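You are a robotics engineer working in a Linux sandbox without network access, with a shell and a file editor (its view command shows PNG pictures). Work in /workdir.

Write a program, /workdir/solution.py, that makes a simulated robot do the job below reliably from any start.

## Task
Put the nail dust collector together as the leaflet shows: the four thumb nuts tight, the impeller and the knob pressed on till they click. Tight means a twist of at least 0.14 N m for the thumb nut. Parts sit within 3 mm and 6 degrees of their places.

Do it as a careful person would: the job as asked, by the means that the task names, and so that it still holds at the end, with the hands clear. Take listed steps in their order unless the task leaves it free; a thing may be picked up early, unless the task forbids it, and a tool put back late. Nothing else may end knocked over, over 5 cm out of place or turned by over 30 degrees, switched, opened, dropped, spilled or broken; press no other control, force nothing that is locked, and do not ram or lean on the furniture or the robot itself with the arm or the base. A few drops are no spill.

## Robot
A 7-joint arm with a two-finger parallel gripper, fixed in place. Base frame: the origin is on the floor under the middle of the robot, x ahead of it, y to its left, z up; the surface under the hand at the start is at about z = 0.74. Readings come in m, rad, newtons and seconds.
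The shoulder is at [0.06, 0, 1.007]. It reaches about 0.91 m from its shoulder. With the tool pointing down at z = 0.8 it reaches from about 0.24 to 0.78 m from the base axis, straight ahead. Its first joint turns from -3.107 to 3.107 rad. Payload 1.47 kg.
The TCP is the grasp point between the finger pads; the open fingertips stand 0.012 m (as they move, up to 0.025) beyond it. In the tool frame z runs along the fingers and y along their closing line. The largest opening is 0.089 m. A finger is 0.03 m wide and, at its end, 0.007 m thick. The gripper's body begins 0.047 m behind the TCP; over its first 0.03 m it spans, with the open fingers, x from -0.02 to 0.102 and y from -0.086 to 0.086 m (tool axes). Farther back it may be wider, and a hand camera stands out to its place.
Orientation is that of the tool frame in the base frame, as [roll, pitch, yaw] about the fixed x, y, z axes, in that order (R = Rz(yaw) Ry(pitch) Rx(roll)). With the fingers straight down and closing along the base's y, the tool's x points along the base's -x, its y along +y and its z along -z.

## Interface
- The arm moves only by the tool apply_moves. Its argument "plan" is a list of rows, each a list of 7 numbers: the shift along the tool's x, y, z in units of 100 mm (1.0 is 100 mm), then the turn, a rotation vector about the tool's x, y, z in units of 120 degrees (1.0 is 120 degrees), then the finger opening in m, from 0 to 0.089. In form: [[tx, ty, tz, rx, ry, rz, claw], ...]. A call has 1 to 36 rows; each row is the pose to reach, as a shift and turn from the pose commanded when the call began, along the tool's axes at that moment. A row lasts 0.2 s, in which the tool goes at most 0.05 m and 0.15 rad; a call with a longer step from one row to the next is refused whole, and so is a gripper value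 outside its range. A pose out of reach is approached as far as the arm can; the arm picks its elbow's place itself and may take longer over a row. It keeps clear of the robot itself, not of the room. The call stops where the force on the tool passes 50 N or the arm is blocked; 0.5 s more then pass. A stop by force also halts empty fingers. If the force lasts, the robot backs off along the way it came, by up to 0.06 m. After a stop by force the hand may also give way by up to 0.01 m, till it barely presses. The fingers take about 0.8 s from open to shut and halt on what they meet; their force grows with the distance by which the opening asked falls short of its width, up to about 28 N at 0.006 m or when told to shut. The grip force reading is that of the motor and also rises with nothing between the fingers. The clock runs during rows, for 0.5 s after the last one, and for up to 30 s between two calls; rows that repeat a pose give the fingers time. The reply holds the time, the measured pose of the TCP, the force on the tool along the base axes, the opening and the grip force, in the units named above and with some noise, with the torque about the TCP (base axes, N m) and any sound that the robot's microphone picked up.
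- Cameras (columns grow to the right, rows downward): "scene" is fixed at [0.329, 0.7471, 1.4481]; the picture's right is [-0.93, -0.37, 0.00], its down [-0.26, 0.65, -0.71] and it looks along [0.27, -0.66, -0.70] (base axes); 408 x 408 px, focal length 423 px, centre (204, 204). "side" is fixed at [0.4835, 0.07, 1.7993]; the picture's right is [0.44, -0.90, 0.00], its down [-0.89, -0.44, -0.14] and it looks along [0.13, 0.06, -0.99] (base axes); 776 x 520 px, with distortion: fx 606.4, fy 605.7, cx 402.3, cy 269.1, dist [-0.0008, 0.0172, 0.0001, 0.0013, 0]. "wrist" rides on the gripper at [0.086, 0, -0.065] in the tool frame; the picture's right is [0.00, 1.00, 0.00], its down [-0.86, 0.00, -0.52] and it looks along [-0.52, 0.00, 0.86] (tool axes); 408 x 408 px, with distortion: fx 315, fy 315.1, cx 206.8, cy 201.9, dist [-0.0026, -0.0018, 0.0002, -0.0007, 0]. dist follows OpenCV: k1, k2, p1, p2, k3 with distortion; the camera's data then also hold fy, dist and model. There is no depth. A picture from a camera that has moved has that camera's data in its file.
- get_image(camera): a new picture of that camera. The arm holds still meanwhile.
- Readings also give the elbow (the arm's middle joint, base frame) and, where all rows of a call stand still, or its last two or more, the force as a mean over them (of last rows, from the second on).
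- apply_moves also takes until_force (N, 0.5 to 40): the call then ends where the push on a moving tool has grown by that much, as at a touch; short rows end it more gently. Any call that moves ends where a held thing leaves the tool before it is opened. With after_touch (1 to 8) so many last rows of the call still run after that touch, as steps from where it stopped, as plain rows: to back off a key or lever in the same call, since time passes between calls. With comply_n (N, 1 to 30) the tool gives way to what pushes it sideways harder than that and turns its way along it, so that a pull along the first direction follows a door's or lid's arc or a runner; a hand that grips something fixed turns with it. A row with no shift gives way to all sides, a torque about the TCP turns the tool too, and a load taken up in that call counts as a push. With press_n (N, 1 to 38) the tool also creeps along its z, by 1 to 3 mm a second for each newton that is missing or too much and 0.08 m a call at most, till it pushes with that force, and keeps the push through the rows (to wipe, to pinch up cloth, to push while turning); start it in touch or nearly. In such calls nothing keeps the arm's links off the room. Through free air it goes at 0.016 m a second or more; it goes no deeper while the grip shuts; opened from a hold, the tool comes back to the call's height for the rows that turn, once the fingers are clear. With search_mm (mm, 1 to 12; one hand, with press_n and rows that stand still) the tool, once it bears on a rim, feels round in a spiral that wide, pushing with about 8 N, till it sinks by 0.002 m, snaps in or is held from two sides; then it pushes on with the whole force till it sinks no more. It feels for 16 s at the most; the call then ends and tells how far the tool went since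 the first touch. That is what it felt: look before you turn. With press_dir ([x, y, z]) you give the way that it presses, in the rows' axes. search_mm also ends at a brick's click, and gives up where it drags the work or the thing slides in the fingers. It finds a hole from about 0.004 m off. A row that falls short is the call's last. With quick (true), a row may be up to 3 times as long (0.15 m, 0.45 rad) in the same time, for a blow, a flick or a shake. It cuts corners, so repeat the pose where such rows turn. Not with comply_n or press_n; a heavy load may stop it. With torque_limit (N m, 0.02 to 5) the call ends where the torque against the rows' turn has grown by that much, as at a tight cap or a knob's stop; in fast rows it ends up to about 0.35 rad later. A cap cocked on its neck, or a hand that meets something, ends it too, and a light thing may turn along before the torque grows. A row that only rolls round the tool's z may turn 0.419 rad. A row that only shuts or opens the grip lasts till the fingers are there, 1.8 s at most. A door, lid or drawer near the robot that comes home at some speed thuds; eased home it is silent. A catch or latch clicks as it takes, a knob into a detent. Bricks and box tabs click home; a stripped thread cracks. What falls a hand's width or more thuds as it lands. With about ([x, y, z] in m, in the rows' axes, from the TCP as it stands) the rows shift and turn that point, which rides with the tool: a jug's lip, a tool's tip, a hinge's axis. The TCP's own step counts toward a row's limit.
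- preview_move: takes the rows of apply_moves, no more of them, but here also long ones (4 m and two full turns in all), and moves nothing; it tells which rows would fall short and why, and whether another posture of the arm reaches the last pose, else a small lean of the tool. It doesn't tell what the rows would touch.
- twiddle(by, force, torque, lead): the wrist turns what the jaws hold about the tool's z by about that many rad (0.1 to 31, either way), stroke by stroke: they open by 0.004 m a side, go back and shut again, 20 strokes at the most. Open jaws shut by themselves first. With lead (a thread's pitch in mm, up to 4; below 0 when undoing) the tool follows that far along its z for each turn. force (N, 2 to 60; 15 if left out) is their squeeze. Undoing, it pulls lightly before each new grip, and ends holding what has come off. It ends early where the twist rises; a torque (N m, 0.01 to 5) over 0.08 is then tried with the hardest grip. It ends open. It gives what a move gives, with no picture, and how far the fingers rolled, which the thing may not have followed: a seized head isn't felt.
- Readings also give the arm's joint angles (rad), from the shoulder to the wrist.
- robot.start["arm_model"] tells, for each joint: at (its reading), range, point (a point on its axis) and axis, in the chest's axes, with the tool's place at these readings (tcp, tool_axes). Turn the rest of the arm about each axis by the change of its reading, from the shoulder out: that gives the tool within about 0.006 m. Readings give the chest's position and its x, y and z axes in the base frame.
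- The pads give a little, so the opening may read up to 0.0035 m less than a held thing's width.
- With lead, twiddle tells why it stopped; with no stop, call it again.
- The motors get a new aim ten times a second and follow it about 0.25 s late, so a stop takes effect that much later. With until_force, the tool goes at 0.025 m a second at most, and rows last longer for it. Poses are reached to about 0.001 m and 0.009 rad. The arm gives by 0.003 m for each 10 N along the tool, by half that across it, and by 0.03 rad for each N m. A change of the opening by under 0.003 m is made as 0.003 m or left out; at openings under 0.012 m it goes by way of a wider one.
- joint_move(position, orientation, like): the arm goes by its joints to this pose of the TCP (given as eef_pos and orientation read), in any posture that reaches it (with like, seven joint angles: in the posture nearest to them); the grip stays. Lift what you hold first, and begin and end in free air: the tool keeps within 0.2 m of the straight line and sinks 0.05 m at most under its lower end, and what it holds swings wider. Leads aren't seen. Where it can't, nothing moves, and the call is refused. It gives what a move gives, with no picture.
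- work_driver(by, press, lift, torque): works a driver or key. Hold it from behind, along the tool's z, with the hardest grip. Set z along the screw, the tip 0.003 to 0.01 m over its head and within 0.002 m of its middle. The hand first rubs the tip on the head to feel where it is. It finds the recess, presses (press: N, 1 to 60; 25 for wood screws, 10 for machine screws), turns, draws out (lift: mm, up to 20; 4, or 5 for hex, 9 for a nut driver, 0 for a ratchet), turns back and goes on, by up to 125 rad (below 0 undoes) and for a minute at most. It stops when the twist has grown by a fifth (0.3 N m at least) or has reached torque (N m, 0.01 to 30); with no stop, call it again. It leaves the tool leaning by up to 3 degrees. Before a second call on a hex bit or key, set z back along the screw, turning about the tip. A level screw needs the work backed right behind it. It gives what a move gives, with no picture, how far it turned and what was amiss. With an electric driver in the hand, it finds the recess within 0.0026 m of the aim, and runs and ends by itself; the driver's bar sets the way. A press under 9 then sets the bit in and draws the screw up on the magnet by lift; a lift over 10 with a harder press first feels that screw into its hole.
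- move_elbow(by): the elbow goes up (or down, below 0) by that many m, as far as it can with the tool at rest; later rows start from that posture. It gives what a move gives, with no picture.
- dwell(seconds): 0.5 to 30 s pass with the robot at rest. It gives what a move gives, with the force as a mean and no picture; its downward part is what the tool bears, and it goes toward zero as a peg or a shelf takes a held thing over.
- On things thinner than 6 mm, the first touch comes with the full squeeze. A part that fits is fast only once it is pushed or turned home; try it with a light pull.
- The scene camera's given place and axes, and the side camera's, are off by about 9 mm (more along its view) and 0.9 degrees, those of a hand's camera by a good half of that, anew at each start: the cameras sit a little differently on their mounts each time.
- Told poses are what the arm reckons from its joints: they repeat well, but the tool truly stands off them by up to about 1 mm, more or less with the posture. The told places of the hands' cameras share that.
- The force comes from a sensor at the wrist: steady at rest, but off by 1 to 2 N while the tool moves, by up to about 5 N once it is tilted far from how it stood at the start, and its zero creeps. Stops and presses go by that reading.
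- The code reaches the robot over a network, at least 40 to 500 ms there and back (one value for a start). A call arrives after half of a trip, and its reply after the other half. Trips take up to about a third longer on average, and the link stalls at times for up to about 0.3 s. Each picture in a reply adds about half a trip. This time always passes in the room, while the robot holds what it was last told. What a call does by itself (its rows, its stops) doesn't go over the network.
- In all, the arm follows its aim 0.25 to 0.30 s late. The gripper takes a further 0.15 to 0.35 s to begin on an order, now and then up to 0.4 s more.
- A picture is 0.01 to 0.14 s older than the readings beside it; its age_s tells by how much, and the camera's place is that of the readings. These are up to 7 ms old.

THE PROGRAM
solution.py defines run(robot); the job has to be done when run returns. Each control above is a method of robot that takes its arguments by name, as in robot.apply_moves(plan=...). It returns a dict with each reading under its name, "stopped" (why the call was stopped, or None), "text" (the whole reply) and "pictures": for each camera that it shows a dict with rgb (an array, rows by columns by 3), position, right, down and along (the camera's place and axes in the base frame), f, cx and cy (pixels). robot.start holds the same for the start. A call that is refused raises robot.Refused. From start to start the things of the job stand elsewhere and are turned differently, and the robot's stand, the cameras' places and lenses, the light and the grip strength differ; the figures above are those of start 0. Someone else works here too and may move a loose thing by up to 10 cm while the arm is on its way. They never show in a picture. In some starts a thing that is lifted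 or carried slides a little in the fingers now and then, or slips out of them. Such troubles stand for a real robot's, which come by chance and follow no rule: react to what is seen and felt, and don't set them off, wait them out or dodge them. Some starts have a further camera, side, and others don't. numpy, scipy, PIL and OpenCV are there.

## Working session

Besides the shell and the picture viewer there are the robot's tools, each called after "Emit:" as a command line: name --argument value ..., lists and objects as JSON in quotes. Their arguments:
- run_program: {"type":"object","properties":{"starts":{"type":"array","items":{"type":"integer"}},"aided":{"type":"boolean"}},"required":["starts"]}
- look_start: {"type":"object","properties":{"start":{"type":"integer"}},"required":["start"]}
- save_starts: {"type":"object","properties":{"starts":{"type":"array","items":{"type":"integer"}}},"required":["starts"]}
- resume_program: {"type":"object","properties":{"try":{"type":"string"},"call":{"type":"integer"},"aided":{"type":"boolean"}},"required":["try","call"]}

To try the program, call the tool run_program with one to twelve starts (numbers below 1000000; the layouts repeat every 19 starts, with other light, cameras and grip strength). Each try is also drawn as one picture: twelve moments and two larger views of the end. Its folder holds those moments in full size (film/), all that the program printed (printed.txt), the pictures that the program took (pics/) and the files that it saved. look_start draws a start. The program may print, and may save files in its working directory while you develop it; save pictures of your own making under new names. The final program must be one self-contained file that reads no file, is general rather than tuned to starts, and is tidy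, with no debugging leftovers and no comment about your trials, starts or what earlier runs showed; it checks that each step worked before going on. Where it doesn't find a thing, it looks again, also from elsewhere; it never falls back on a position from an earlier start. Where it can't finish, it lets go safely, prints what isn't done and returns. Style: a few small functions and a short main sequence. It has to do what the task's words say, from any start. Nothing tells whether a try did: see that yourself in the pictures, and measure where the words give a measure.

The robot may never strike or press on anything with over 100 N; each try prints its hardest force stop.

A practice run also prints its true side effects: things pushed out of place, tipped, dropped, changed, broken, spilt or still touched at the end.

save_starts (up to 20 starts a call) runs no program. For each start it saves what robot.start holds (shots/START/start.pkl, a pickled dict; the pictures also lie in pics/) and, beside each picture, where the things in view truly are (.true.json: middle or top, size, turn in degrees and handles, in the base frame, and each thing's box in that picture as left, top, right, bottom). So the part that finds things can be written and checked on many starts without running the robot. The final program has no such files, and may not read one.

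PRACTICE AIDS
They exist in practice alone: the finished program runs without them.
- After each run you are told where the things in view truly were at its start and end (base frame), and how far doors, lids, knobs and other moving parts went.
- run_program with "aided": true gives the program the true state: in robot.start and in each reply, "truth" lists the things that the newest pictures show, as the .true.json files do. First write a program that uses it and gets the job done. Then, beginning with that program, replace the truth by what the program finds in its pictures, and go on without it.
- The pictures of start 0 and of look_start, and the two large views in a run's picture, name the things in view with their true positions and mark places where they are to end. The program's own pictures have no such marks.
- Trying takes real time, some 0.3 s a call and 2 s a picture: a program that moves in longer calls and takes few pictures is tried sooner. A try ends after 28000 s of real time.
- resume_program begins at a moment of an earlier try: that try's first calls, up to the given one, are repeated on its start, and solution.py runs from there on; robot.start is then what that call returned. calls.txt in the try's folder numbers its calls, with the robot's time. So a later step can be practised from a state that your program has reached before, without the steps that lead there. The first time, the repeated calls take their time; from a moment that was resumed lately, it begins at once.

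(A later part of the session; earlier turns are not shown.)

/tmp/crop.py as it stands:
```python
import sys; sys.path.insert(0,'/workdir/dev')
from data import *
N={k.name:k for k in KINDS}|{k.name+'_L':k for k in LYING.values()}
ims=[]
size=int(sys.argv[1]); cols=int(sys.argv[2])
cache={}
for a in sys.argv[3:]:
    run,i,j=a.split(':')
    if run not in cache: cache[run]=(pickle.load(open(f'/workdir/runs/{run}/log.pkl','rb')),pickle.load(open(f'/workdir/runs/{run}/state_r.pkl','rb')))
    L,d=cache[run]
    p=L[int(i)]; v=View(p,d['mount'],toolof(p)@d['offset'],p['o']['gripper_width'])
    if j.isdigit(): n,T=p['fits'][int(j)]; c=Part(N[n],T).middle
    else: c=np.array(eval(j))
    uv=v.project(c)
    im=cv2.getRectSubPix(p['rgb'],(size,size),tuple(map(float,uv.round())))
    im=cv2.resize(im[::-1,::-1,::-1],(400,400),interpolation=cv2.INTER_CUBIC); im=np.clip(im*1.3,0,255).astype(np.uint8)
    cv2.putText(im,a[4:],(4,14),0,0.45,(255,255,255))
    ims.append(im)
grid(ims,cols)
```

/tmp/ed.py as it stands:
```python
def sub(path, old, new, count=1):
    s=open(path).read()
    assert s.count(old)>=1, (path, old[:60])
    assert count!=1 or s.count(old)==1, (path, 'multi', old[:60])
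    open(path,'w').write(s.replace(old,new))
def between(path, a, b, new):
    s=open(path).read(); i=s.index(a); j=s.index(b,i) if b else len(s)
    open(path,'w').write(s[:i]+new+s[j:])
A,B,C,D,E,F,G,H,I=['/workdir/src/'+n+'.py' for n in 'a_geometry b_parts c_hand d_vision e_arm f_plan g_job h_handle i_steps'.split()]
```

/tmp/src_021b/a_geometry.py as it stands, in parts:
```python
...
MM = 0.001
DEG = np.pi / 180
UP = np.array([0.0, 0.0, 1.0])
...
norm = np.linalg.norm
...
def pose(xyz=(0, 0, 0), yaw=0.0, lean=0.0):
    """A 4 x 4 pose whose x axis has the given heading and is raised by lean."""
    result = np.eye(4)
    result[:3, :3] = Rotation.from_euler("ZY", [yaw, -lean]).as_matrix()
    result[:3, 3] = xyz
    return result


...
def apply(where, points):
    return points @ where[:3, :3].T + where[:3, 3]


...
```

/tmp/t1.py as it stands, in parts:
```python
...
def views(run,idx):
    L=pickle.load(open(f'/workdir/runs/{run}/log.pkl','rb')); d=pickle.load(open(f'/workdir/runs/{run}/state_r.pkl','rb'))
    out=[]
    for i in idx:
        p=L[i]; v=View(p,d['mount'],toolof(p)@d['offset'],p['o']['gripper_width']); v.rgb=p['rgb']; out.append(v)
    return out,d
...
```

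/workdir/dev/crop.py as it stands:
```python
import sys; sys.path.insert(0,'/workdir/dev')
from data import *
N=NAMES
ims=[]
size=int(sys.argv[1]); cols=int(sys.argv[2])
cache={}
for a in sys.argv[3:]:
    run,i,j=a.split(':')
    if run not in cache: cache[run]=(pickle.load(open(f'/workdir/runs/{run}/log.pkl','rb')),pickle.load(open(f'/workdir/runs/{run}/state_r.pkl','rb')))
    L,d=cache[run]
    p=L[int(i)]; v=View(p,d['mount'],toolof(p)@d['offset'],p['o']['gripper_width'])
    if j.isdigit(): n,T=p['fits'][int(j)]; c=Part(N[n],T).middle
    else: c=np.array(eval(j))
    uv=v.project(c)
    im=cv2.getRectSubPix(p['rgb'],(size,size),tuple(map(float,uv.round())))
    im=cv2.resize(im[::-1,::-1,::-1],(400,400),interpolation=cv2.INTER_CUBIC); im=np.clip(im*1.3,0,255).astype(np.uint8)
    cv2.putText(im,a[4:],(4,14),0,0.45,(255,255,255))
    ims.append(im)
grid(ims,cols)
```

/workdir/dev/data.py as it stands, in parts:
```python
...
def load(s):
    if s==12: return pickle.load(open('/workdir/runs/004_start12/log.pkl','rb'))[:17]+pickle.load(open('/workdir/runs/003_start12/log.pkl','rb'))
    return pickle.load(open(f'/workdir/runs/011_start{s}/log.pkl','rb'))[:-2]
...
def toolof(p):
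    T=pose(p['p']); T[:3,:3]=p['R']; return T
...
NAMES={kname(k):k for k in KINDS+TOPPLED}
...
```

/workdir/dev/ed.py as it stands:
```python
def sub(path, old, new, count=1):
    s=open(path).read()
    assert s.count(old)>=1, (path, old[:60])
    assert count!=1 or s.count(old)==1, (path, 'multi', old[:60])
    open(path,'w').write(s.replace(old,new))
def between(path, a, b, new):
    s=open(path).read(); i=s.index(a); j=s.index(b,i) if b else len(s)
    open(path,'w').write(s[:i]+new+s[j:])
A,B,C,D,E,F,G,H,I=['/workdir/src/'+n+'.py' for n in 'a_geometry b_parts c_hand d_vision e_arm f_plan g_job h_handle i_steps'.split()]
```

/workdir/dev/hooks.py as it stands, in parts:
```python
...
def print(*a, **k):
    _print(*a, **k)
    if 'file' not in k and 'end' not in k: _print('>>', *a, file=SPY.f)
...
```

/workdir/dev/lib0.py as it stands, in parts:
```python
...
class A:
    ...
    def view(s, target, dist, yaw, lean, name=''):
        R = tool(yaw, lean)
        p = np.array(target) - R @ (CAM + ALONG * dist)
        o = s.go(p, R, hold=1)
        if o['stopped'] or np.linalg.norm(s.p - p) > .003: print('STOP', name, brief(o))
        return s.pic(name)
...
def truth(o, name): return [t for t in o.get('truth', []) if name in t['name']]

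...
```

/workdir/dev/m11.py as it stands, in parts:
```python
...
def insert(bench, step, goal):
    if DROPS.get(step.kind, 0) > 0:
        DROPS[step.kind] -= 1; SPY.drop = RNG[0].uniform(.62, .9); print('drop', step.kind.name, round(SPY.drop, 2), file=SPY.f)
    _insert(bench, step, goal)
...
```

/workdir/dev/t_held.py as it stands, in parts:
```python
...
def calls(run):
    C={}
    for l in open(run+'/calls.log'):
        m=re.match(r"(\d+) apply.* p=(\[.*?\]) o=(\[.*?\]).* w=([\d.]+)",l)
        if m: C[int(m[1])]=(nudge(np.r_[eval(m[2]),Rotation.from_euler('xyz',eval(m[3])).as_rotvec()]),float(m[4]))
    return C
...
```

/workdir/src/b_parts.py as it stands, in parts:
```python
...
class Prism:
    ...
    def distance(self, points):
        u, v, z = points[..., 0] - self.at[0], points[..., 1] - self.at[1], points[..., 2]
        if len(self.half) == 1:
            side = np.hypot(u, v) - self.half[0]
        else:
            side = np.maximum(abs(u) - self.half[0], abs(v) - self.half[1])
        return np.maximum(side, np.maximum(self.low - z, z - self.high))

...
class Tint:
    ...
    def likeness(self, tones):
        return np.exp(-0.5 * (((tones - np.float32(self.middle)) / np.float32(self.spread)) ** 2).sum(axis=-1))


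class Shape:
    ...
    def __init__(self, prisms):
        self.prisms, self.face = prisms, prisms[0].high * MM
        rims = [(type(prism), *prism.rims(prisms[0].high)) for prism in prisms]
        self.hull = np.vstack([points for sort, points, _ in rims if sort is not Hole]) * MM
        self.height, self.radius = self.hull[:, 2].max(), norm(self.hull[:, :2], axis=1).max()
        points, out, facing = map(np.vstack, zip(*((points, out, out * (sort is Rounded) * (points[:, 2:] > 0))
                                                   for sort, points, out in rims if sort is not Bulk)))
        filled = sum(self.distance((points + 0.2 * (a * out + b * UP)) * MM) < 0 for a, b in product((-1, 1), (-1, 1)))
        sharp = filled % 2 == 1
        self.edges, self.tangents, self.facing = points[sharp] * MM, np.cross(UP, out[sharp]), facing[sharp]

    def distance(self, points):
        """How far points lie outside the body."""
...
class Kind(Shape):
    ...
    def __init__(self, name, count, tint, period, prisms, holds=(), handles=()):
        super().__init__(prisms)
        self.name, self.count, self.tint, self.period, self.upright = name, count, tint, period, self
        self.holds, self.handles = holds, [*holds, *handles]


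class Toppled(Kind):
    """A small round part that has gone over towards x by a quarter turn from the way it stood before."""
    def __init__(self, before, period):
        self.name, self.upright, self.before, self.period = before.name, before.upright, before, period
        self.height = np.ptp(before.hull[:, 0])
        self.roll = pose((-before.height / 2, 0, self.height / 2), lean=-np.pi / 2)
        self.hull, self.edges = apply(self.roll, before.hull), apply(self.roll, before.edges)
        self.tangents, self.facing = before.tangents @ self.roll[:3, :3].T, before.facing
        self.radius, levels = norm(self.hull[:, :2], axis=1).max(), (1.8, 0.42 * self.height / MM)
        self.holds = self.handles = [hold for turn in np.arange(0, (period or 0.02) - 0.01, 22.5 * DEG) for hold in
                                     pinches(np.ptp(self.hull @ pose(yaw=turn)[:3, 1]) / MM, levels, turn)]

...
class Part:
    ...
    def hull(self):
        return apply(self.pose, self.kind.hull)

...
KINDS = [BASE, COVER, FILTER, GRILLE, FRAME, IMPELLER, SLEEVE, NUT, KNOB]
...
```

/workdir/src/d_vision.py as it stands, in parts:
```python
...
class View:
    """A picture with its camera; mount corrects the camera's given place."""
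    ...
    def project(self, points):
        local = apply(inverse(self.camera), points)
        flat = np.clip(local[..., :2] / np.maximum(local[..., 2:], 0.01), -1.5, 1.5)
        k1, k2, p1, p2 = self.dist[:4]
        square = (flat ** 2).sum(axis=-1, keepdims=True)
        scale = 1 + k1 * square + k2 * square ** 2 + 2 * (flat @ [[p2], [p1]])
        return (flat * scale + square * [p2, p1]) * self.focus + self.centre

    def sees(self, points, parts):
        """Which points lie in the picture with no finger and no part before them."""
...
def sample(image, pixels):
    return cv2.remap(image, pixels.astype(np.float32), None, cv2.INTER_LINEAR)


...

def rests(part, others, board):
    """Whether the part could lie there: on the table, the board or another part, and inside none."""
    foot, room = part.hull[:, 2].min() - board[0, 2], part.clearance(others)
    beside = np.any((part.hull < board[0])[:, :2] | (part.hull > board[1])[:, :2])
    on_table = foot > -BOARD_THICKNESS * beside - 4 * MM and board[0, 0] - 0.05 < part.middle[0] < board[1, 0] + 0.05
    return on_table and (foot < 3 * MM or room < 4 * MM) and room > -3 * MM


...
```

```bash
cd /workdir && for s in 12 13; do echo "=== $s"; grep -E "inspect#|Setback|^drop|^==" runs/024_start$s/calls.log | cut -c1-170 | tail -16; done; cat dev/data.py | head -60; cat dev/fits.py
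```

```text
=== 12
== 2 call 68 t=202.3 real=534
== 3 call 82 t=238.9 real=616
== 4 call 96 t=280.1 real=750
== 9 call 118 t=339.4 real=946
drop cover 0.69
>> Setback: the arm was stopped: DEV DROP.
   inspect#38 cover at [0.618, 0.104, 0.76] -> cover [0.6323, 0.1719, 0.8253] y-95 t18 truth[0.632, 0.171, 0.826] y-95.0 t18 23s
drop cover 0.89
>> Setback: the arm was stopped: DEV DROP.
>> Setback: the base was not found.
>> Setback: the base was not found.
>> Setback: the base was not found.
>> Setback: the base was not found.
>> Setback: the base was not found.
>> Setback: the base was not found.
>> Setback: the base was not found.
=== 13
== 2 call 62 t=163.0 real=410
== 3 call 76 t=196.4 real=492
== 4 call 90 t=232.6 real=617
== 9 call 111 t=281.3 real=764
drop cover 0.86
>> Setback: the arm was stopped: DEV DROP.
>> Setback: the base was not found.
   inspect#50 cover at [0.7, 0.152, 0.76] -> cover [0.6895, 0.1854, 0.8205] y-84 t10 truth[0.69, 0.185, 0.82] y-84.0 t10 21s
drop cover 0.86
>> Setback: the arm was stopped: DEV DROP.
>> Setback: the base was not found.
>> Setback: the base was not found.
>> Setback: the base was not found.
>> Setback: the base was not found.
>> Setback: the base was not found.
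>> Setback: the base was not found.
import pickle,sys,numpy as np,cv2,glob
exec(''.join(open(f).read() for f in sorted(glob.glob('/workdir/src/*.py'))),globals())
KD=dict(base=BASE,sleeve=SLEEVE,frame=FRAME,nut=NUT,impeller=IMPELLER,cover=COVER,filter=FILTER,grille=GRILLE,knob=KNOB)
def load(s):
    if s==12: return pickle.load(open('/workdir/runs/004_start12/log.pkl','rb'))[:17]+pickle.load(open('/workdir/runs/003_start12/log.pkl','rb'))
    return pickle.load(open(f'/workdir/runs/011_start{s}/log.pkl','rb'))[:-2]
def tpart(t):
    for n,k in KD.items():
        if n in t['name']:
            c=t['centre']; return Part(k,pose((c[0],c[1],t['foot_top_z'][0]),t['yaw']*DEG))
def tparts(L):
    T={}
    for p in L:
        for t in p.get('truth') or []: T[(t['name'],tuple(t['centre']))]=t
    return [p for p in map(tpart,T.values()) if p]
def toolof(p):
    T=pose(p['p']); T[:3,:3]=p['R']; return T
def mkview(p,mount=np.eye(4)):
    v=View(p,mount,toolof(p),p['o'].get('gripper_width',.089)); v.rgb=p['rgb']; return v
def overlay(v,parts,scale=3,allparts=None,crop=None,gain=1.3):
    im=cv2.resize(np.clip(v.rgb[...,::-1]*gain*(0.6+0.4*v.clear[...,None]),0,255).astype(np.uint8),None,fx=scale,fy=scale,interpolation=cv2.INTER_CUBIC)
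    allp=[]
    for q in parts:
        P=apply(q.pose,q.kind.edges); s=v.sees(P,allparts or parts); uv=(v.project(P[s])+.5)*scale-.5; allp.append(uv)
        for u in uv: cv2.circle(im,(int(round(u[0]*16)),int(round(u[1]*16))),14,(0,255,255) if q.kind is not NUT else (255,0,255),-1,cv2.LINE_AA,4)
    if crop:
        uv=np.vstack(allp); c=(uv.min(0)+uv.max(0))/2 if len(uv) else np.array([200,200])*scale
        im=cv2.getRectSubPix(im,(crop,crop),(round(c[0])+.5,round(c[1])+.5))
    return np.ascontiguousarray(im[::-1,::-1])
def grid(ims,cols,out='/workdir/v/a.png'):
    ims=list(ims)
    while len(ims)%cols: ims.append(ims[0]*0)
    cv2.imwrite(out,np.vstack([np.hstack(ims[i:i+cols]) for i in range(0,len(ims),cols)]))
def kname(k): return k.name + ('_L' if k in LYING else '_I' if k in TOPPLED else '')
NAMES={kname(k):k for k in KINDS+TOPPLED}
class FakeArm: snags=[]
def fakebench(built,loose,board):
    b=Bench.__new__(Bench); b.arm=FakeArm(); b.built=built; b.loose=loose; b.held=b.grip=None; b.board=np.array(board)
    b.slab=Part(Shape([Prism(tuple(np.ptp(b.board, axis=0)[:2] / (2 * MM) + 4), -BOARD_THICKNESS / MM, 0)]), pose(b.centre)); return b
import sys; sys.path.insert(0,'/workdir/dev')
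from data import *
run=sys.argv[1]; L=pickle.load(open(run+'/log.pkl','rb')); N=NAMES
st=sorted(glob.glob(run+'/state_*.pkl')) or [sys.argv[5]]
M=pickle.load(open(st[0],'rb'))['mount']
sc=float(sys.argv[4]) if len(sys.argv)>4 else 1.8
ims=[]
for i in eval(sys.argv[2]):
    F=L[i].get('fits',[]); F=[f for j,f in enumerate(F) if not any(g[0]==f[0] for g in F[j+1:])]
    im=overlay(mkview(L[i],M),[Part(N[n],T) for n,T in F],sc); cv2.putText(im,f"{i} {L[i]['name']}",(3,im.shape[0]-5),0,.5,(0,255,255)); ims.append(im)
grid(ims,int(sys.argv[3]))
```

```bash
cd /workdir; for s in 1 4 6 7 8; do echo "=== $s"; grep -E "inspect#|Setback|^drop|^== (4|9|1[0-3])" runs/024_start$s/calls.log | grep -v "DEV DROP" | sed 's/inspect//; s/, /,/g' | cut -c1-150 | tail -22; done
```

```text
=== 1
drop fan frame 0.76
   #30 fan frame at [0.616,0.321,0.779] -> fan frame [0.5869,0.4162,0.7818] y-2 t13 truth[0.589,0.415,0.782] y-91.0 t13 15s
   #35 thumb nut at [0.59,0.462,0.747] -> thumb nut [0.5899,0.4612,0.753] y0 t0 truth[0.591,0.46,0.754] y67.0 t0 17s
drop fan frame 0.89
   #42 fan frame at [0.616,0.322,0.779] -> fan frame [0.6165,0.3341,0.8027] y1 t31 truth[0.618,0.333,0.803] y-89.0 t31 18s
drop fan frame 0.66
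   #49 fan frame at [0.616,0.322,0.779] -> fan frame [0.5475,0.4435,0.7711] y3 t12 truth[0.549,0.443,0.771] y3.0 t12 17s
== 4 call 194 t=626.2 real=1476
drop impeller 0.89
   #60 impeller at [0.616,0.321,0.789] -> None 4s
   #65 impeller at [0.6,0.334,0.747] -> None 3s
   #67 impeller at [0.552,0.344,0.747] -> None 2s
   #72 impeller at [0.616,0.328,0.747] -> impeller [0.6152,0.3287,0.7626] y0 t0 truth[0.606,0.33,0.812] y-114.0 t24 3s
>> Setback: the impeller is out of reach.
>> Setback: the impeller is out of reach.
>> Setback: the impeller is out of reach.
>> Setback: the impeller is out of reach.
>> Setback: the impeller is out of reach.
>> Setback: the impeller is out of reach.
>> Setback: the impeller is out of reach.
>> Setback: the impeller is out of reach.
=== 4
   #56 fan frame at [0.655,0.263,0.747] -> None 7s
   #58 fan frame at [0.673,0.261,0.747] -> None 7s
   #60 fan frame at [0.629,0.187,0.747] -> None 7s
   #65 fan frame at [0.631,0.265,0.747] -> None 17s
   #67 fan frame at [0.619,0.273,0.747] -> None 16s
   #69 fan frame at [0.683,-0.077,0.747] -> None 13s
>> Setback: no fan frame was found.
   #74 fan frame at [0.669,0.169,0.779] -> None 21s
   #79 fan frame at [0.643,0.267,0.747] -> None 14s
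   #81 fan frame at [0.643,0.269,0.747] -> fan frame [0.6385,0.2545,0.8137] y9 t62 truth[0.637,0.255,0.814] y92.0 t62 16s
drop fan frame 0.89
   #88 fan frame at [0.669,0.169,0.779] -> fan frame [0.6593,0.192,0.788] y86 t9 truth[0.658,0.193,0.788] y86.0 t9 11s
== 4 call 275 t=940.2 real=1950
drop impeller 0.64
   #99 impeller at [0.669,0.17,0.789] -> None 2s
   #104 impeller at [0.577,0.257,0.747] -> None 2s
   #106 impeller at [0.549,0.259,0.747] -> None 2s
   #111 impeller at [0.573,0.255,0.747] -> None 2s
   #113 impeller at [0.595,0.229,0.747] -> None 2s
   #115 impeller at [0.545,0.301,0.747] -> None 2s
   #120 impeller at [0.577,0.255,0.747] -> None 2s
   #122 impeller at [0.543,0.269,0.747] -> None 2s
=== 6
drop fan frame 0.77
   #28 fan frame at [0.717,0.17,0.779] -> fan frame [0.6903,0.2438,0.7846] y31 t17 truth[0.691,0.244,0.786] y-58.0 t17 10s
   #33 thumb nut at [0.711,0.278,0.747] -> None 17s
   #35 thumb nut at [0.451,0.186,0.747] -> None 18s
   #40 thumb nut at [0.707,0.28,0.747] -> thumb nut_L [0.7082,0.2807,0.7541] y72 t47 truth[0.71,0.282,0.754] y114.0 t0 17s
>> Setback: the fan frame is out of reach.
   #48 thumb nut at [0.709,0.278,0.747] -> thumb nut_L [0.7081,0.2805,0.7544] y65 t45 truth[0.71,0.282,0.754] y114.0 t0 16s
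>> Setback: the fan frame is out of reach.
   #56 thumb nut at [0.711,0.278,0.747] -> thumb nut [0.7092,0.2813,0.7529] y0 t0 truth[0.71,0.282,0.754] y114.0 t0 25s
>> Setback: the fan frame is out of reach.
   #64 thumb nut at [0.709,0.278,0.747] -> thumb nut_L [0.7084,0.2805,0.7548] y70 t49 truth[0.71,0.282,0.754] y114.0 t0 11s
>> Setback: the fan frame is out of reach.
   #72 thumb nut at [0.709,0.278,0.747] -> thumb nut [0.7095,0.2812,0.7531] y0 t0 truth[0.71,0.282,0.754] y114.0 t0 19s
>> Setback: the fan frame is out of reach.
   #80 thumb nut at [0.709,0.278,0.747] -> thumb nut [0.7094,0.2812,0.7533] y0 t0 truth[0.71,0.282,0.754] y114.0 t0 20s
>> Setback: the fan frame is out of reach.
   #88 thumb nut at [0.709,0.278,0.747] -> thumb nut [0.7093,0.2812,0.753] y0 t0 truth[0.71,0.282,0.754] y114.0 t0 17s
>> Setback: the fan frame is out of reach.
   #96 thumb nut at [0.709,0.278,0.747] -> thumb nut_L [0.7083,0.2808,0.7551] y71 t49 truth[0.71,0.282,0.754] y114.0 t0 20s
>> Setback: the fan frame is out of reach.
=== 7
== 4 call 90 t=231.9 real=600
drop impeller 0.8
   #34 impeller at [0.667,0.17,0.788] -> None 2s
   #39 impeller at [0.624,0.294,0.747] -> None 2s
   #41 impeller at [0.582,0.312,0.747] -> None 2s
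   #46 impeller at [0.63,0.294,0.747] -> None 2s
   #48 impeller at [0.628,0.268,0.747] -> None 2s
   #50 impeller at [0.616,0.234,0.747] -> None 2s
   #55 impeller at [0.614,0.302,0.747] -> None 2s
   #57 impeller at [0.564,0.304,0.747] -> None 2s
>> Setback: no impeller was found.
   #62 impeller at [0.667,0.17,0.788] -> None 3s
   #67 impeller at [0.624,0.294,0.747] -> None 2s
   #69 impeller at [0.582,0.312,0.747] -> None 5s
   #74 impeller at [0.63,0.294,0.747] -> None 2s
   #76 impeller at [0.628,0.268,0.747] -> None 2s
   #78 impeller at [0.616,0.234,0.747] -> None 2s
   #83 impeller at [0.614,0.302,0.747] -> None 2s
   #85 impeller at [0.618,0.254,0.747] -> None 2s
   #87 impeller at [0.624,0.226,0.747] -> None 2s
=== 8
drop impeller 0.71
   #40 impeller at [0.617,0.219,0.791] -> None 4s
   #45 cover at [0.582,0.401,0.75] -> cover [0.5826,0.4012,0.8006] y-91 t0 truth[0.584,0.402,0.799] y-91.0 t0 21s
   #50 impeller at [0.512,0.245,0.75] -> None 2s
   #52 impeller at [0.51,0.225,0.75] -> None 1s
   #54 impeller at [0.464,0.267,0.75] -> None 2s
   #59 impeller at [0.514,0.245,0.75] -> None 2s
   #61 impeller at [0.544,0.233,0.75] -> None 3s
   #63 impeller at [0.474,0.245,0.75] -> None 2s
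   #68 impeller at [0.512,0.245,0.75] -> None 2s
   #70 impeller at [0.48,0.249,0.75] -> None 2s
   #72 impeller at [0.524,0.269,0.75] -> None 3s
>> Setback: no impeller was found.
   #77 impeller at [0.617,0.219,0.791] -> None 5s
   #82 impeller at [0.514,0.245,0.75] -> None 4s
   #84 impeller at [0.49,0.223,0.75] -> None 4s
   #89 impeller at [0.516,0.245,0.75] -> None 4s
   #91 impeller at [0.544,0.233,0.75] -> None 3s
   #93 impeller at [0.474,0.245,0.75] -> None 5s
   #98 impeller at [0.514,0.247,0.75] -> None 5s
   #100 impeller at [0.48,0.249,0.75] -> None 3s
   #102 impeller at [0.528,0.271,0.75] -> None 3s
```

```bash
cd /workdir && grep -h -o "stopped in row.*" runs/023_start12*/calls.log runs/024_start18/calls.log | sed -E 's/[0-9.-]+/N/g' | cut -c1-120 | sort | uniq -c | sort -rn | head
```

```text
    229 stopped in row N: the force on the tool changed by as much as was asked; the commanded pose now lies on the row's line, 
     80 stopped in row N: the torque grew by the amount asked; the commanded pose is now the measured one
     12 stopped in row N: the held thing left the tool; the commanded pose is now the measured one
     11 stopped in row N: the held thing left the tool; the commanded pose is now the measured oneN
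```

```bash
cd /workdir && cat > /tmp/tr.py <<'EOF'
import pickle,sys
for a in sys.argv[2:]:
    run,i=a.split(':'); L=pickle.load(open(f'/workdir/runs/{run}/log.pkl','rb'))
    for t in L[int(i)]['truth']:
        if sys.argv[1] in t['name']: print(a,{k:v for k,v in t.items() if k not in('box',)})
EOF
python /tmp/tr.py impeller 024_start1:60 024_start4:104 024_start7:39 024_start8:50; rm -f v/a.png; python dev/crop.py 200 4 024_start1:59:0.606,0.33,0.812 024_start1:60:0.606,0.33,0.812 024_start4:103:0.58,0.255,0.769 024_start4:104:0.58,0.255,0.769 024_start7:38:0.61,0.29,0.79 024_start7:39:0.61,0.29,0.79 024_start8:49:0.51,0.245,0.763 024_start8:50:0.51,0.245,0.763
```

```text
024_start1:60 {'name': 'impeller', 'centre': [0.606, 0.33, 0.812], 'size': [0.079, 0.081, 0.027], 'yaw': -114.0, 'tilt': 24, 'foot_top_z': [0.777, 0.846]}
024_start4:104 {'name': 'impeller', 'centre': [0.571, 0.255, 0.769], 'size': [0.079, 0.081, 0.027], 'yaw': -107.0, 'tilt': 13, 'foot_top_z': [0.746, 0.791]}
024_start7:39 {'name': 'impeller', 'centre': [0.629, 0.273, 0.792], 'size': [0.079, 0.081, 0.027], 'yaw': 132.0, 'tilt': 112, 'foot_top_z': [0.736, 0.849]}
024_start8:50 {'name': 'impeller', 'centre': [0.514, 0.245, 0.763], 'size': [0.079, 0.081, 0.027], 'yaw': 129.0, 'tilt': 173, 'foot_top_z': [0.743, 0.784]}
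```

View /workdir/v/a.png

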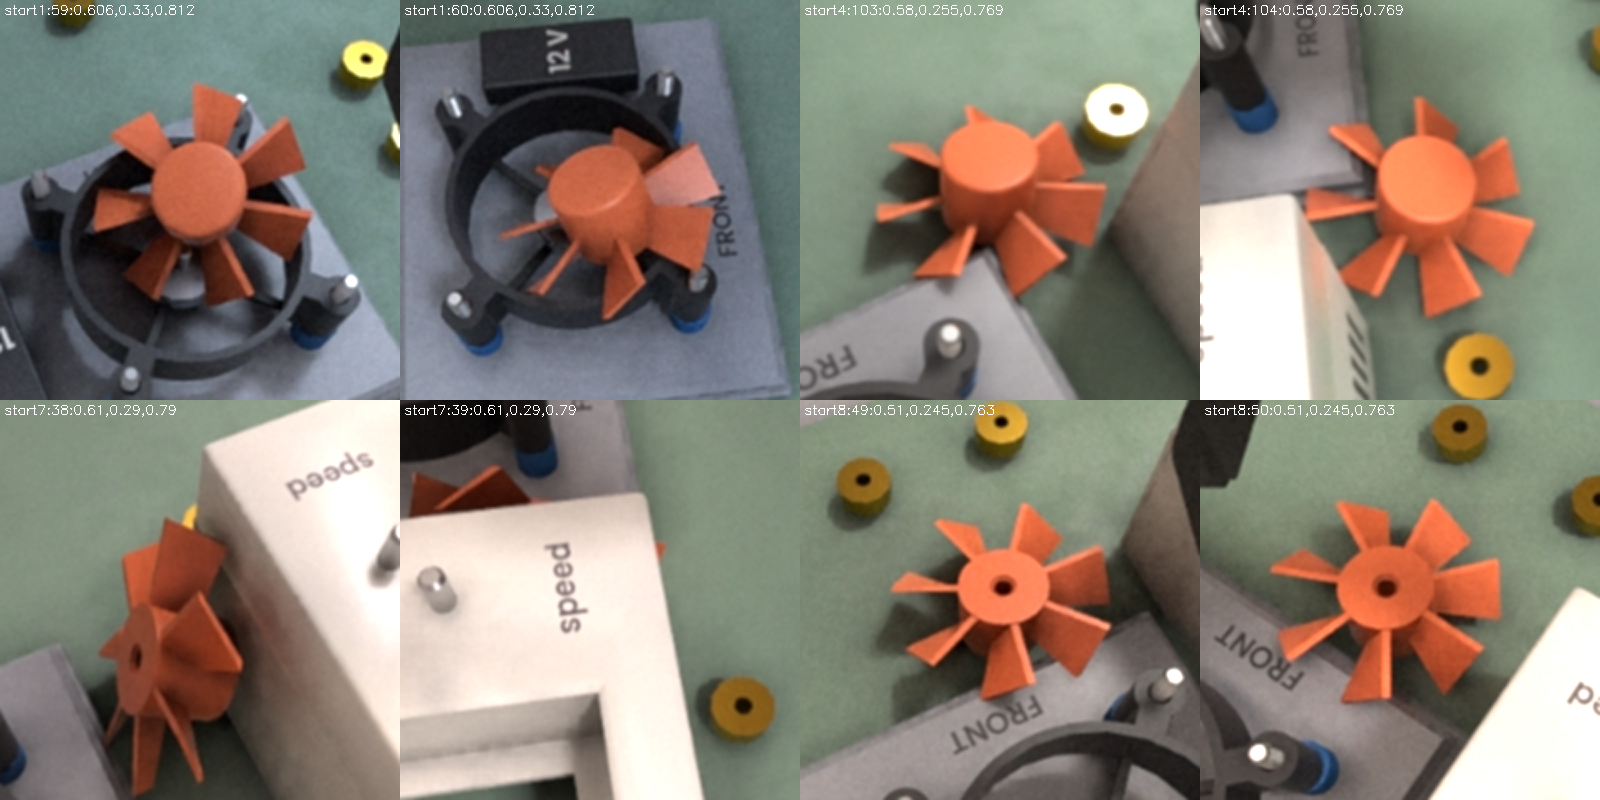

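```bash
cd /workdir && cat dev/slips.py | head -30; python dev/slips.py 2>&1 | tail -40 | cut -c1-170
```

```text
import sys,re,pickle,glob,numpy as np
for d in sorted(glob.glob('/workdir/runs/0*')):
    try: lines=open(d+'/calls.log').read().split('\n')
    except: continue
    if len(sys.argv)>1 and not any(a in d for a in sys.argv[1:]): continue
    idx=[i for i,l in enumerate(lines) if 'held thing left' in l and l[:1].isdigit()]
    if not idx: continue
    L=pickle.load(open(d+'/log.pkl','rb'))
    for i in idx:
        pics=[int(l.split()[2]) for l in lines[:i] if ' PIC ' in l][-1]
        grips=[l for l in lines[:i] if re.match(r"\d+ apply \{'plan': 1\}",l)][-1]
        t0=float(re.search(r't=([\d.]+)',grips)[1]); t1=float(re.search(r't=([\d.]+)',lines[i])[1]); p=eval(re.search(r'p=(\[.*?\])',lines[i])[1]); p0=eval(re.search(r'p=(\[.*?\])',grips)[1])
        T0=L[pics]['truth'] or []
        if not T0: continue
        held=min((t for t in T0 if 'board' not in t['name'] and 'base' not in t['name']),key=lambda t:np.linalg.norm(np.subtract(t['centre'],p0)[:2]) if 'fits' not in L[pics] else np.linalg.norm(np.subtract(t['centre'][:2],L[pics]['fits'][0][1][:2,3])))
        before={tuple(t['centre']) for q in L[:pics+1] for t in q['truth'] or [] if t['name']==held['name']}-{tuple(held['centre'])}
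        after=[t for q in L[pics+1:pics+6] for t in q['truth'] or [] if t['name']==held['name'] and all(np.linalg.norm(np.subtract(t['centre'],b))>.004 for b in before) ] or [t for q in L[pics+1:pics+6] for t in q['truth'] or [] if t['name']==held['name'] and held['name'] not in('damper sleeve','thumb nut')]
        a=after[0] if after else None
        print(d[14:],held['name'].split()[-1],f'dt={t1-t0:.1f} z={p[2]:.3f} rise={(p[2]-p0[2])*1000:.0f} moved={np.linalg.norm(np.subtract(p,p0)[:2])*1000:.0f}', a and f"-> {a['centre']} tilt{a['tilt']} off={np.linalg.norm(np.subtract(a['centre'],p)[:2])*1000:.0f}")
017_start10 sleeve dt=2.4 z=0.894 rise=119 moved=8 -> [0.525, 0.168, 0.754] tilt0 off=11
017_start5 sleeve dt=1.5 z=0.836 rise=60 moved=1 -> [0.588, 0.282, 0.754] tilt0 off=6
018_start10 sleeve dt=4.2 z=0.894 rise=119 moved=151 -> [0.684, 0.21, 0.754] tilt180 off=74
018_start5 impeller dt=1.7 z=0.854 rise=66 moved=1 -> [0.547, 0.416, 0.761] tilt0 off=2
019_start0 sleeve dt=5.2 z=0.892 rise=114 moved=152 -> [0.714, 0.158, 0.774] tilt0 off=24
019_start0 nut dt=1.8 z=0.853 rise=78 moved=0 -> [0.549, 0.068, 0.754] tilt180 off=34
019_start10 sleeve dt=3.4 z=0.893 rise=118 moved=91 -> [0.602, 0.071, 0.774] tilt180 off=27
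019_start10 cover dt=1.5 z=0.904 rise=64 moved=0 -> [0.661, 0.423, 0.799] tilt0 off=72
019_start10 cover dt=1.6 z=0.914 rise=75 moved=0 -> [0.663, 0.41, 0.799] tilt0 off=71
019_start10 filter dt=1.3 z=0.841 rise=61 moved=0 -> [0.688, -0.134, 0.758] tilt0 off=1
019_start10 knob dt=2.7 z=0.905 rise=130 moved=16 -> [0.422, -0.107, 0.748] tilt180 off=149
019_start3 sleeve dt=4.6 z=0.892 rise=115 moved=161 -> [0.625, 0.3, 0.754] tilt0 off=44
020_start3 nut dt=2.6 z=0.891 rise=113 moved=0 -> [0.532, 0.243, 0.754] tilt0 off=3
020_start3 grille dt=2.0 z=0.848 rise=69 moved=0 -> [0.562, -0.06, 0.758] tilt0 off=1
020_start5 sleeve dt=6.7 z=0.892 rise=116 moved=174 -> [0.699, 0.174, 0.776] tilt90 off=62
021_start8 nut dt=2.7 z=0.894 rise=117 moved=3 -> [0.432, 0.287, 0.754] tilt0 off=4
023_start120 impeller dt=4.9 z=0.903 rise=114 moved=48 -> [0.572, 0.31, 0.761] tilt0 off=33
023_start120 filter dt=2.8 z=0.809 rise=25 moved=1 -> [0.762, -0.126, 0.758] tilt0 off=1
023_start120 knob dt=4.6 z=0.906 rise=130 moved=23 -> [0.628, 0.212, 0.76] tilt88 off=130
023_start123 sleeve dt=3.7 z=0.867 rise=94 moved=0 -> [0.604, 0.215, 0.754] tilt0 off=2
023_start123 cover dt=7.0 z=0.920 rise=80 moved=134 -> [0.527, 0.303, 0.795] tilt173 off=121
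023_start126 cover dt=4.1 z=0.919 rise=81 moved=33 -> [0.66, 0.32, 0.799] tilt0 off=74
023_start127 nut dt=5.2 z=0.891 rise=117 moved=122 -> [0.677, 0.131, 0.817] tilt0 off=1
023_start127 grille dt=2.8 z=0.859 rise=79 moved=0 -> [0.575, -0.109, 0.758] tilt0 off=2
023_start127 grille dt=2.7 z=0.856 rise=77 moved=1 -> [0.575, -0.109, 0.758] tilt0 off=3
023_start129 filter dt=3.0 z=0.864 rise=82 moved=1 -> [0.732, -0.06, 0.758] tilt0 off=0
023_start131 sleeve dt=6.2 z=0.893 rise=117 moved=87 -> [0.663, 0.13, 0.774] tilt0 off=8
024_start18 sleeve dt=16.9 z=0.807 rise=33 moved=144 -> [0.659, 0.361, 0.774] tilt0 off=0
024_start18 sleeve dt=134.8 z=0.893 rise=120 moved=145 -> [0.513, 0.279, 0.782] tilt3 off=40
024_start8 sleeve dt=5.5 z=0.894 rise=118 moved=138 -> [0.582, 0.278, 0.774] tilt0 off=45
```

```bash
cd /workdir && cp -r src /tmp/src_024 && cat > /tmp/e1.py <<'EOF'
exec(open('/workdir/dev/ed.py').read())
sub(D,'''def rests(part, others, board):''','''def colouring(part, views, others, board_tones):
    """How much the part's edges, a little way in, have its colour in the views."""
    points = apply(part.pose, part.kind.core)
    tones = [sample(view.tones, view.project(points)[None])[0][view.sees(points, others)] for view in views]
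    return part.kind.upright.tint.likeness(np.vstack(tones) - board_tones).sum() / (sum(map(len, tones)) + 1)


def rests(part, others, board):''')
sub(B,'''        self.edges, self.tangents, self.facing = points[sharp] * MM, np.cross(UP, out[sharp]), facing[sharp]
''','''        self.edges, self.tangents, self.facing = points[sharp] * MM, np.cross(UP, out[sharp]), facing[sharp]
''')
sub(B,'''        self.holds, self.handles = holds, [*holds, *handles]
''','''        self.holds, self.handles = holds, [*holds, *handles]
        scatter = np.random.default_rng(0).uniform(self.hull.min(axis=0), self.hull.max(axis=0), (3000, 3))
        self.core = scatter[self.distance(scatter) < -MM][:300]
''')
sub(B,'''        self.hull, self.edges = apply(self.roll, before.hull), apply(self.roll, before.edges)
''','''        self.hull, self.edges, self.core = (apply(self.roll, points) for points in (before.hull, before.edges, before.core))
''')
EOF
python /tmp/e1.py; cat > dev/t_col.py <<'EOF'
import sys,time,re; sys.path.insert(0,'/workdir/dev')
from data import *
print({k.name:len(k.core) for k in KINDS})
rows=[]
for run in sorted(glob.glob('/workdir/runs/02[34]_*')):
    L=pickle.load(open(f'{run}/log.pkl','rb')); d=pickle.load(open(f'{run}/state_r.pkl','rb'))
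    for l in open(run+'/calls.log'):
        m=re.match(r'\s+inspect#(\d+) .* -> (\D+) (\[.*?\]) y(-?\d+) t(\d+) truth(\[.*?\])',l)
        if not m: continue
        i=int(m[1]); q=L[i]['inspect']; kind=NAMES[m[2]]; mid=np.array(eval(m[3])); tr=np.array(eval(m[6]))
        if int(m[5])>3: continue
        part=Part(kind,pose(mid,int(m[4])*DEG)@pose(-UP*kind.height/2))
        vs=[View(x,d['mount'],toolof(x)@d['offset'],x['o']['gripper_width']) for x in L[i-1:i+1]]
        others=[Part(NAMES[n],T) for n,T in q['others']]
        rows.append((m[2],norm(mid-tr)<.005,round(colouring(part,vs,others,d['tones']),2),run[-7:],i))
for k in sorted({r[0] for r in rows}):
    print(k,'true',sorted(r[2] for r in rows if r[0]==k and r[1]),'false',[r[2:] for r in rows if r[0]==k and not r[1]])
EOF
python dev/t_col.py | sed 's/np.float[0-9]*//g'
```

```text
{'base': 300, 'cover': 300, 'filter': 300, 'grille': 300, 'fan frame': 295, 'impeller': 300, 'sleeve': 300, 'thumb nut': 300, 'knob': 300}
cover true [(0.63), (0.73)] false []
filter true [(0.18), (0.18), (0.19), (0.22), (0.23)] false []
grille true [(0.49), (0.51), (0.52)] false [((0.06), 'start11', 95), ((0.05), 'start15', 76), ((0.05), 'start15', 82), ((0.06), 'start15', 138), ((0.06), 'start16', 85)]
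impeller true [(0.46), (0.47)] false [((0.09), '_start1', 72)]
sleeve true [(0.68), (0.69), (0.73), (0.75), (0.75), (0.76)] false []
thumb nut true [(0.33), (0.5), (0.72), (0.73), (0.73), (0.75)] false []
```

```bash
cd /workdir && cat > dev/t_col2.py <<'EOF'
import sys,time,re; sys.path.insert(0,'/workdir/dev')
from data import *
from collections import defaultdict
R=defaultdict(list)
for run in sorted(glob.glob('/workdir/runs/02[034]_*')):
    try: L=pickle.load(open(f'{run}/log.pkl','rb')); d=pickle.load(open(f'{run}/state_r.pkl','rb'))
    except: continue
    states=[pickle.load(open(f,'rb')) for f in glob.glob(run+'/state_*.pkl')]
    for i,p in enumerate(L):
        if p['o']['gripper_width']<.085 or not p.get('fits'): continue
        n,T=p['fits'][0]; part=Part(NAMES[n],T)
        if not any(norm(part.middle-t['centre'])<.005 for t in p['truth'] or []): continue
        v=View(p,d['mount'],toolof(p)@d['offset'],p['o']['gripper_width'])
        R[n].append((round(float(colouring(part,[v],[],d['tones'])),2),run[-8:],i))
for k in R:
    r=sorted(R[k]); print(k,len(r),r[:3],r[len(r)//2][0],r[-1][0])
EOF
python dev/t_col2.py
```

```text
sleeve 126 [(0.35, 'start131', 19), (0.66, 'start125', 18), (0.66, 'start128', 7)] 0.75 0.87
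fan frame 41 [(0.42, '0_start2', 25), (0.42, 'start126', 23), (0.42, 'start128', 25)] 0.48 0.67
thumb nut 150 [(0.26, '0_start3', 69), (0.35, 'start131', 35), (0.6, 'start130', 27)] 0.83 0.96
impeller 28 [(0.52, 'start124', 47), (0.53, '0_start3', 90), (0.53, '_start10', 47)] 0.56 0.59
cover 39 [(0.37, '0_start3', 95), (0.41, '0_start3', 94), (0.41, 'start121', 56)] 0.66 0.92
filter 35 [(0.14, '_start11', 79), (0.15, '_start15', 66), (0.15, 'start128', 63)] 0.17 0.22
grille 36 [(0.27, 'start120', 89), (0.34, 'start130', 64), (0.42, '_start11', 90)] 0.47 0.57
knob 28 [(0.5, 'start130', 68), (0.69, '0_start1', 45), (0.7, '0_start1', 43)] 0.77 0.81
sleeve_L 3 [(0.79, '0_start5', 27), (0.8, '0_start5', 21), (0.81, '0_start5', 33)] 0.8 0.81
```

```bash
cd /workdir && cat > /tmp/e1.py <<'EOF'
exec(open('/workdir/dev/ed.py').read())
sub(B,'''        scatter = np.random.default_rng(0).uniform(self.hull.min(axis=0), self.hull.max(axis=0), (3000, 3))
        self.core = scatter[self.distance(scatter) < -MM][:300]
''','''        scatter = np.random.default_rng(0).normal(np.resize(self.edges, (2000, 3)), 2 * MM)
        self.core = scatter[self.distance(scatter) < -MM]
''')
EOF
python /tmp/e1.py; python dev/t_col.py | sed 's/np.float[0-9]*//g'; python dev/t_col2.py
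```

```text
{'base': 281, 'cover': 221, 'filter': 145, 'grille': 191, 'fan frame': 137, 'impeller': 186, 'sleeve': 174, 'thumb nut': 189, 'knob': 371}
cover true [(0.52), (0.59)] false []
filter true [(0.57), (0.59), (0.61), (0.62), (0.66)] false []
grille true [(0.52), (0.53), (0.55)] false [((0.04), 'start11', 95), ((0.04), 'start15', 76), ((0.04), 'start15', 82), ((0.03), 'start15', 138), ((0.04), 'start16', 85)]
impeller true [(0.7), (0.72)] false [((0.17), '_start1', 72)]
sleeve true [(0.65), (0.66), (0.69), (0.69), (0.7), (0.71)] false []
thumb nut true [(0.37), (0.51), (0.71), (0.71), (0.71), (0.72)] false []
sleeve 126 [(0.38, 'start131', 19), (0.64, 'start128', 7), (0.65, 'start125', 18)] 0.74 0.86
fan frame 41 [(0.46, '0_start2', 25), (0.48, '4_start1', 36), (0.49, '4_start4', 90)] 0.55 0.7
thumb nut 150 [(0.28, '0_start3', 69), (0.4, 'start131', 35), (0.63, '_start18', 49)] 0.82 0.95
impeller 28 [(0.84, '0_start2', 49), (0.85, '0_start3', 90), (0.85, '_start15', 38)] 0.91 0.94
cover 39 [(0.33, '0_start3', 94), (0.37, '_start11', 37), (0.39, '0_start3', 95)] 0.6 0.77
filter 35 [(0.47, '_start11', 79), (0.51, 'start128', 63), (0.52, '0_start3', 99)] 0.61 0.74
grille 36 [(0.36, 'start120', 89), (0.39, 'start130', 64), (0.48, '_start16', 54)] 0.58 0.65
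knob 28 [(0.52, 'start130', 68), (0.74, '0_start1', 45), (0.74, '0_start1', 49)] 0.83 0.87
sleeve_L 3 [(0.76, '0_start5', 21), (0.76, '0_start5', 27), (0.76, '0_start5', 33)] 0.76 0.76
```

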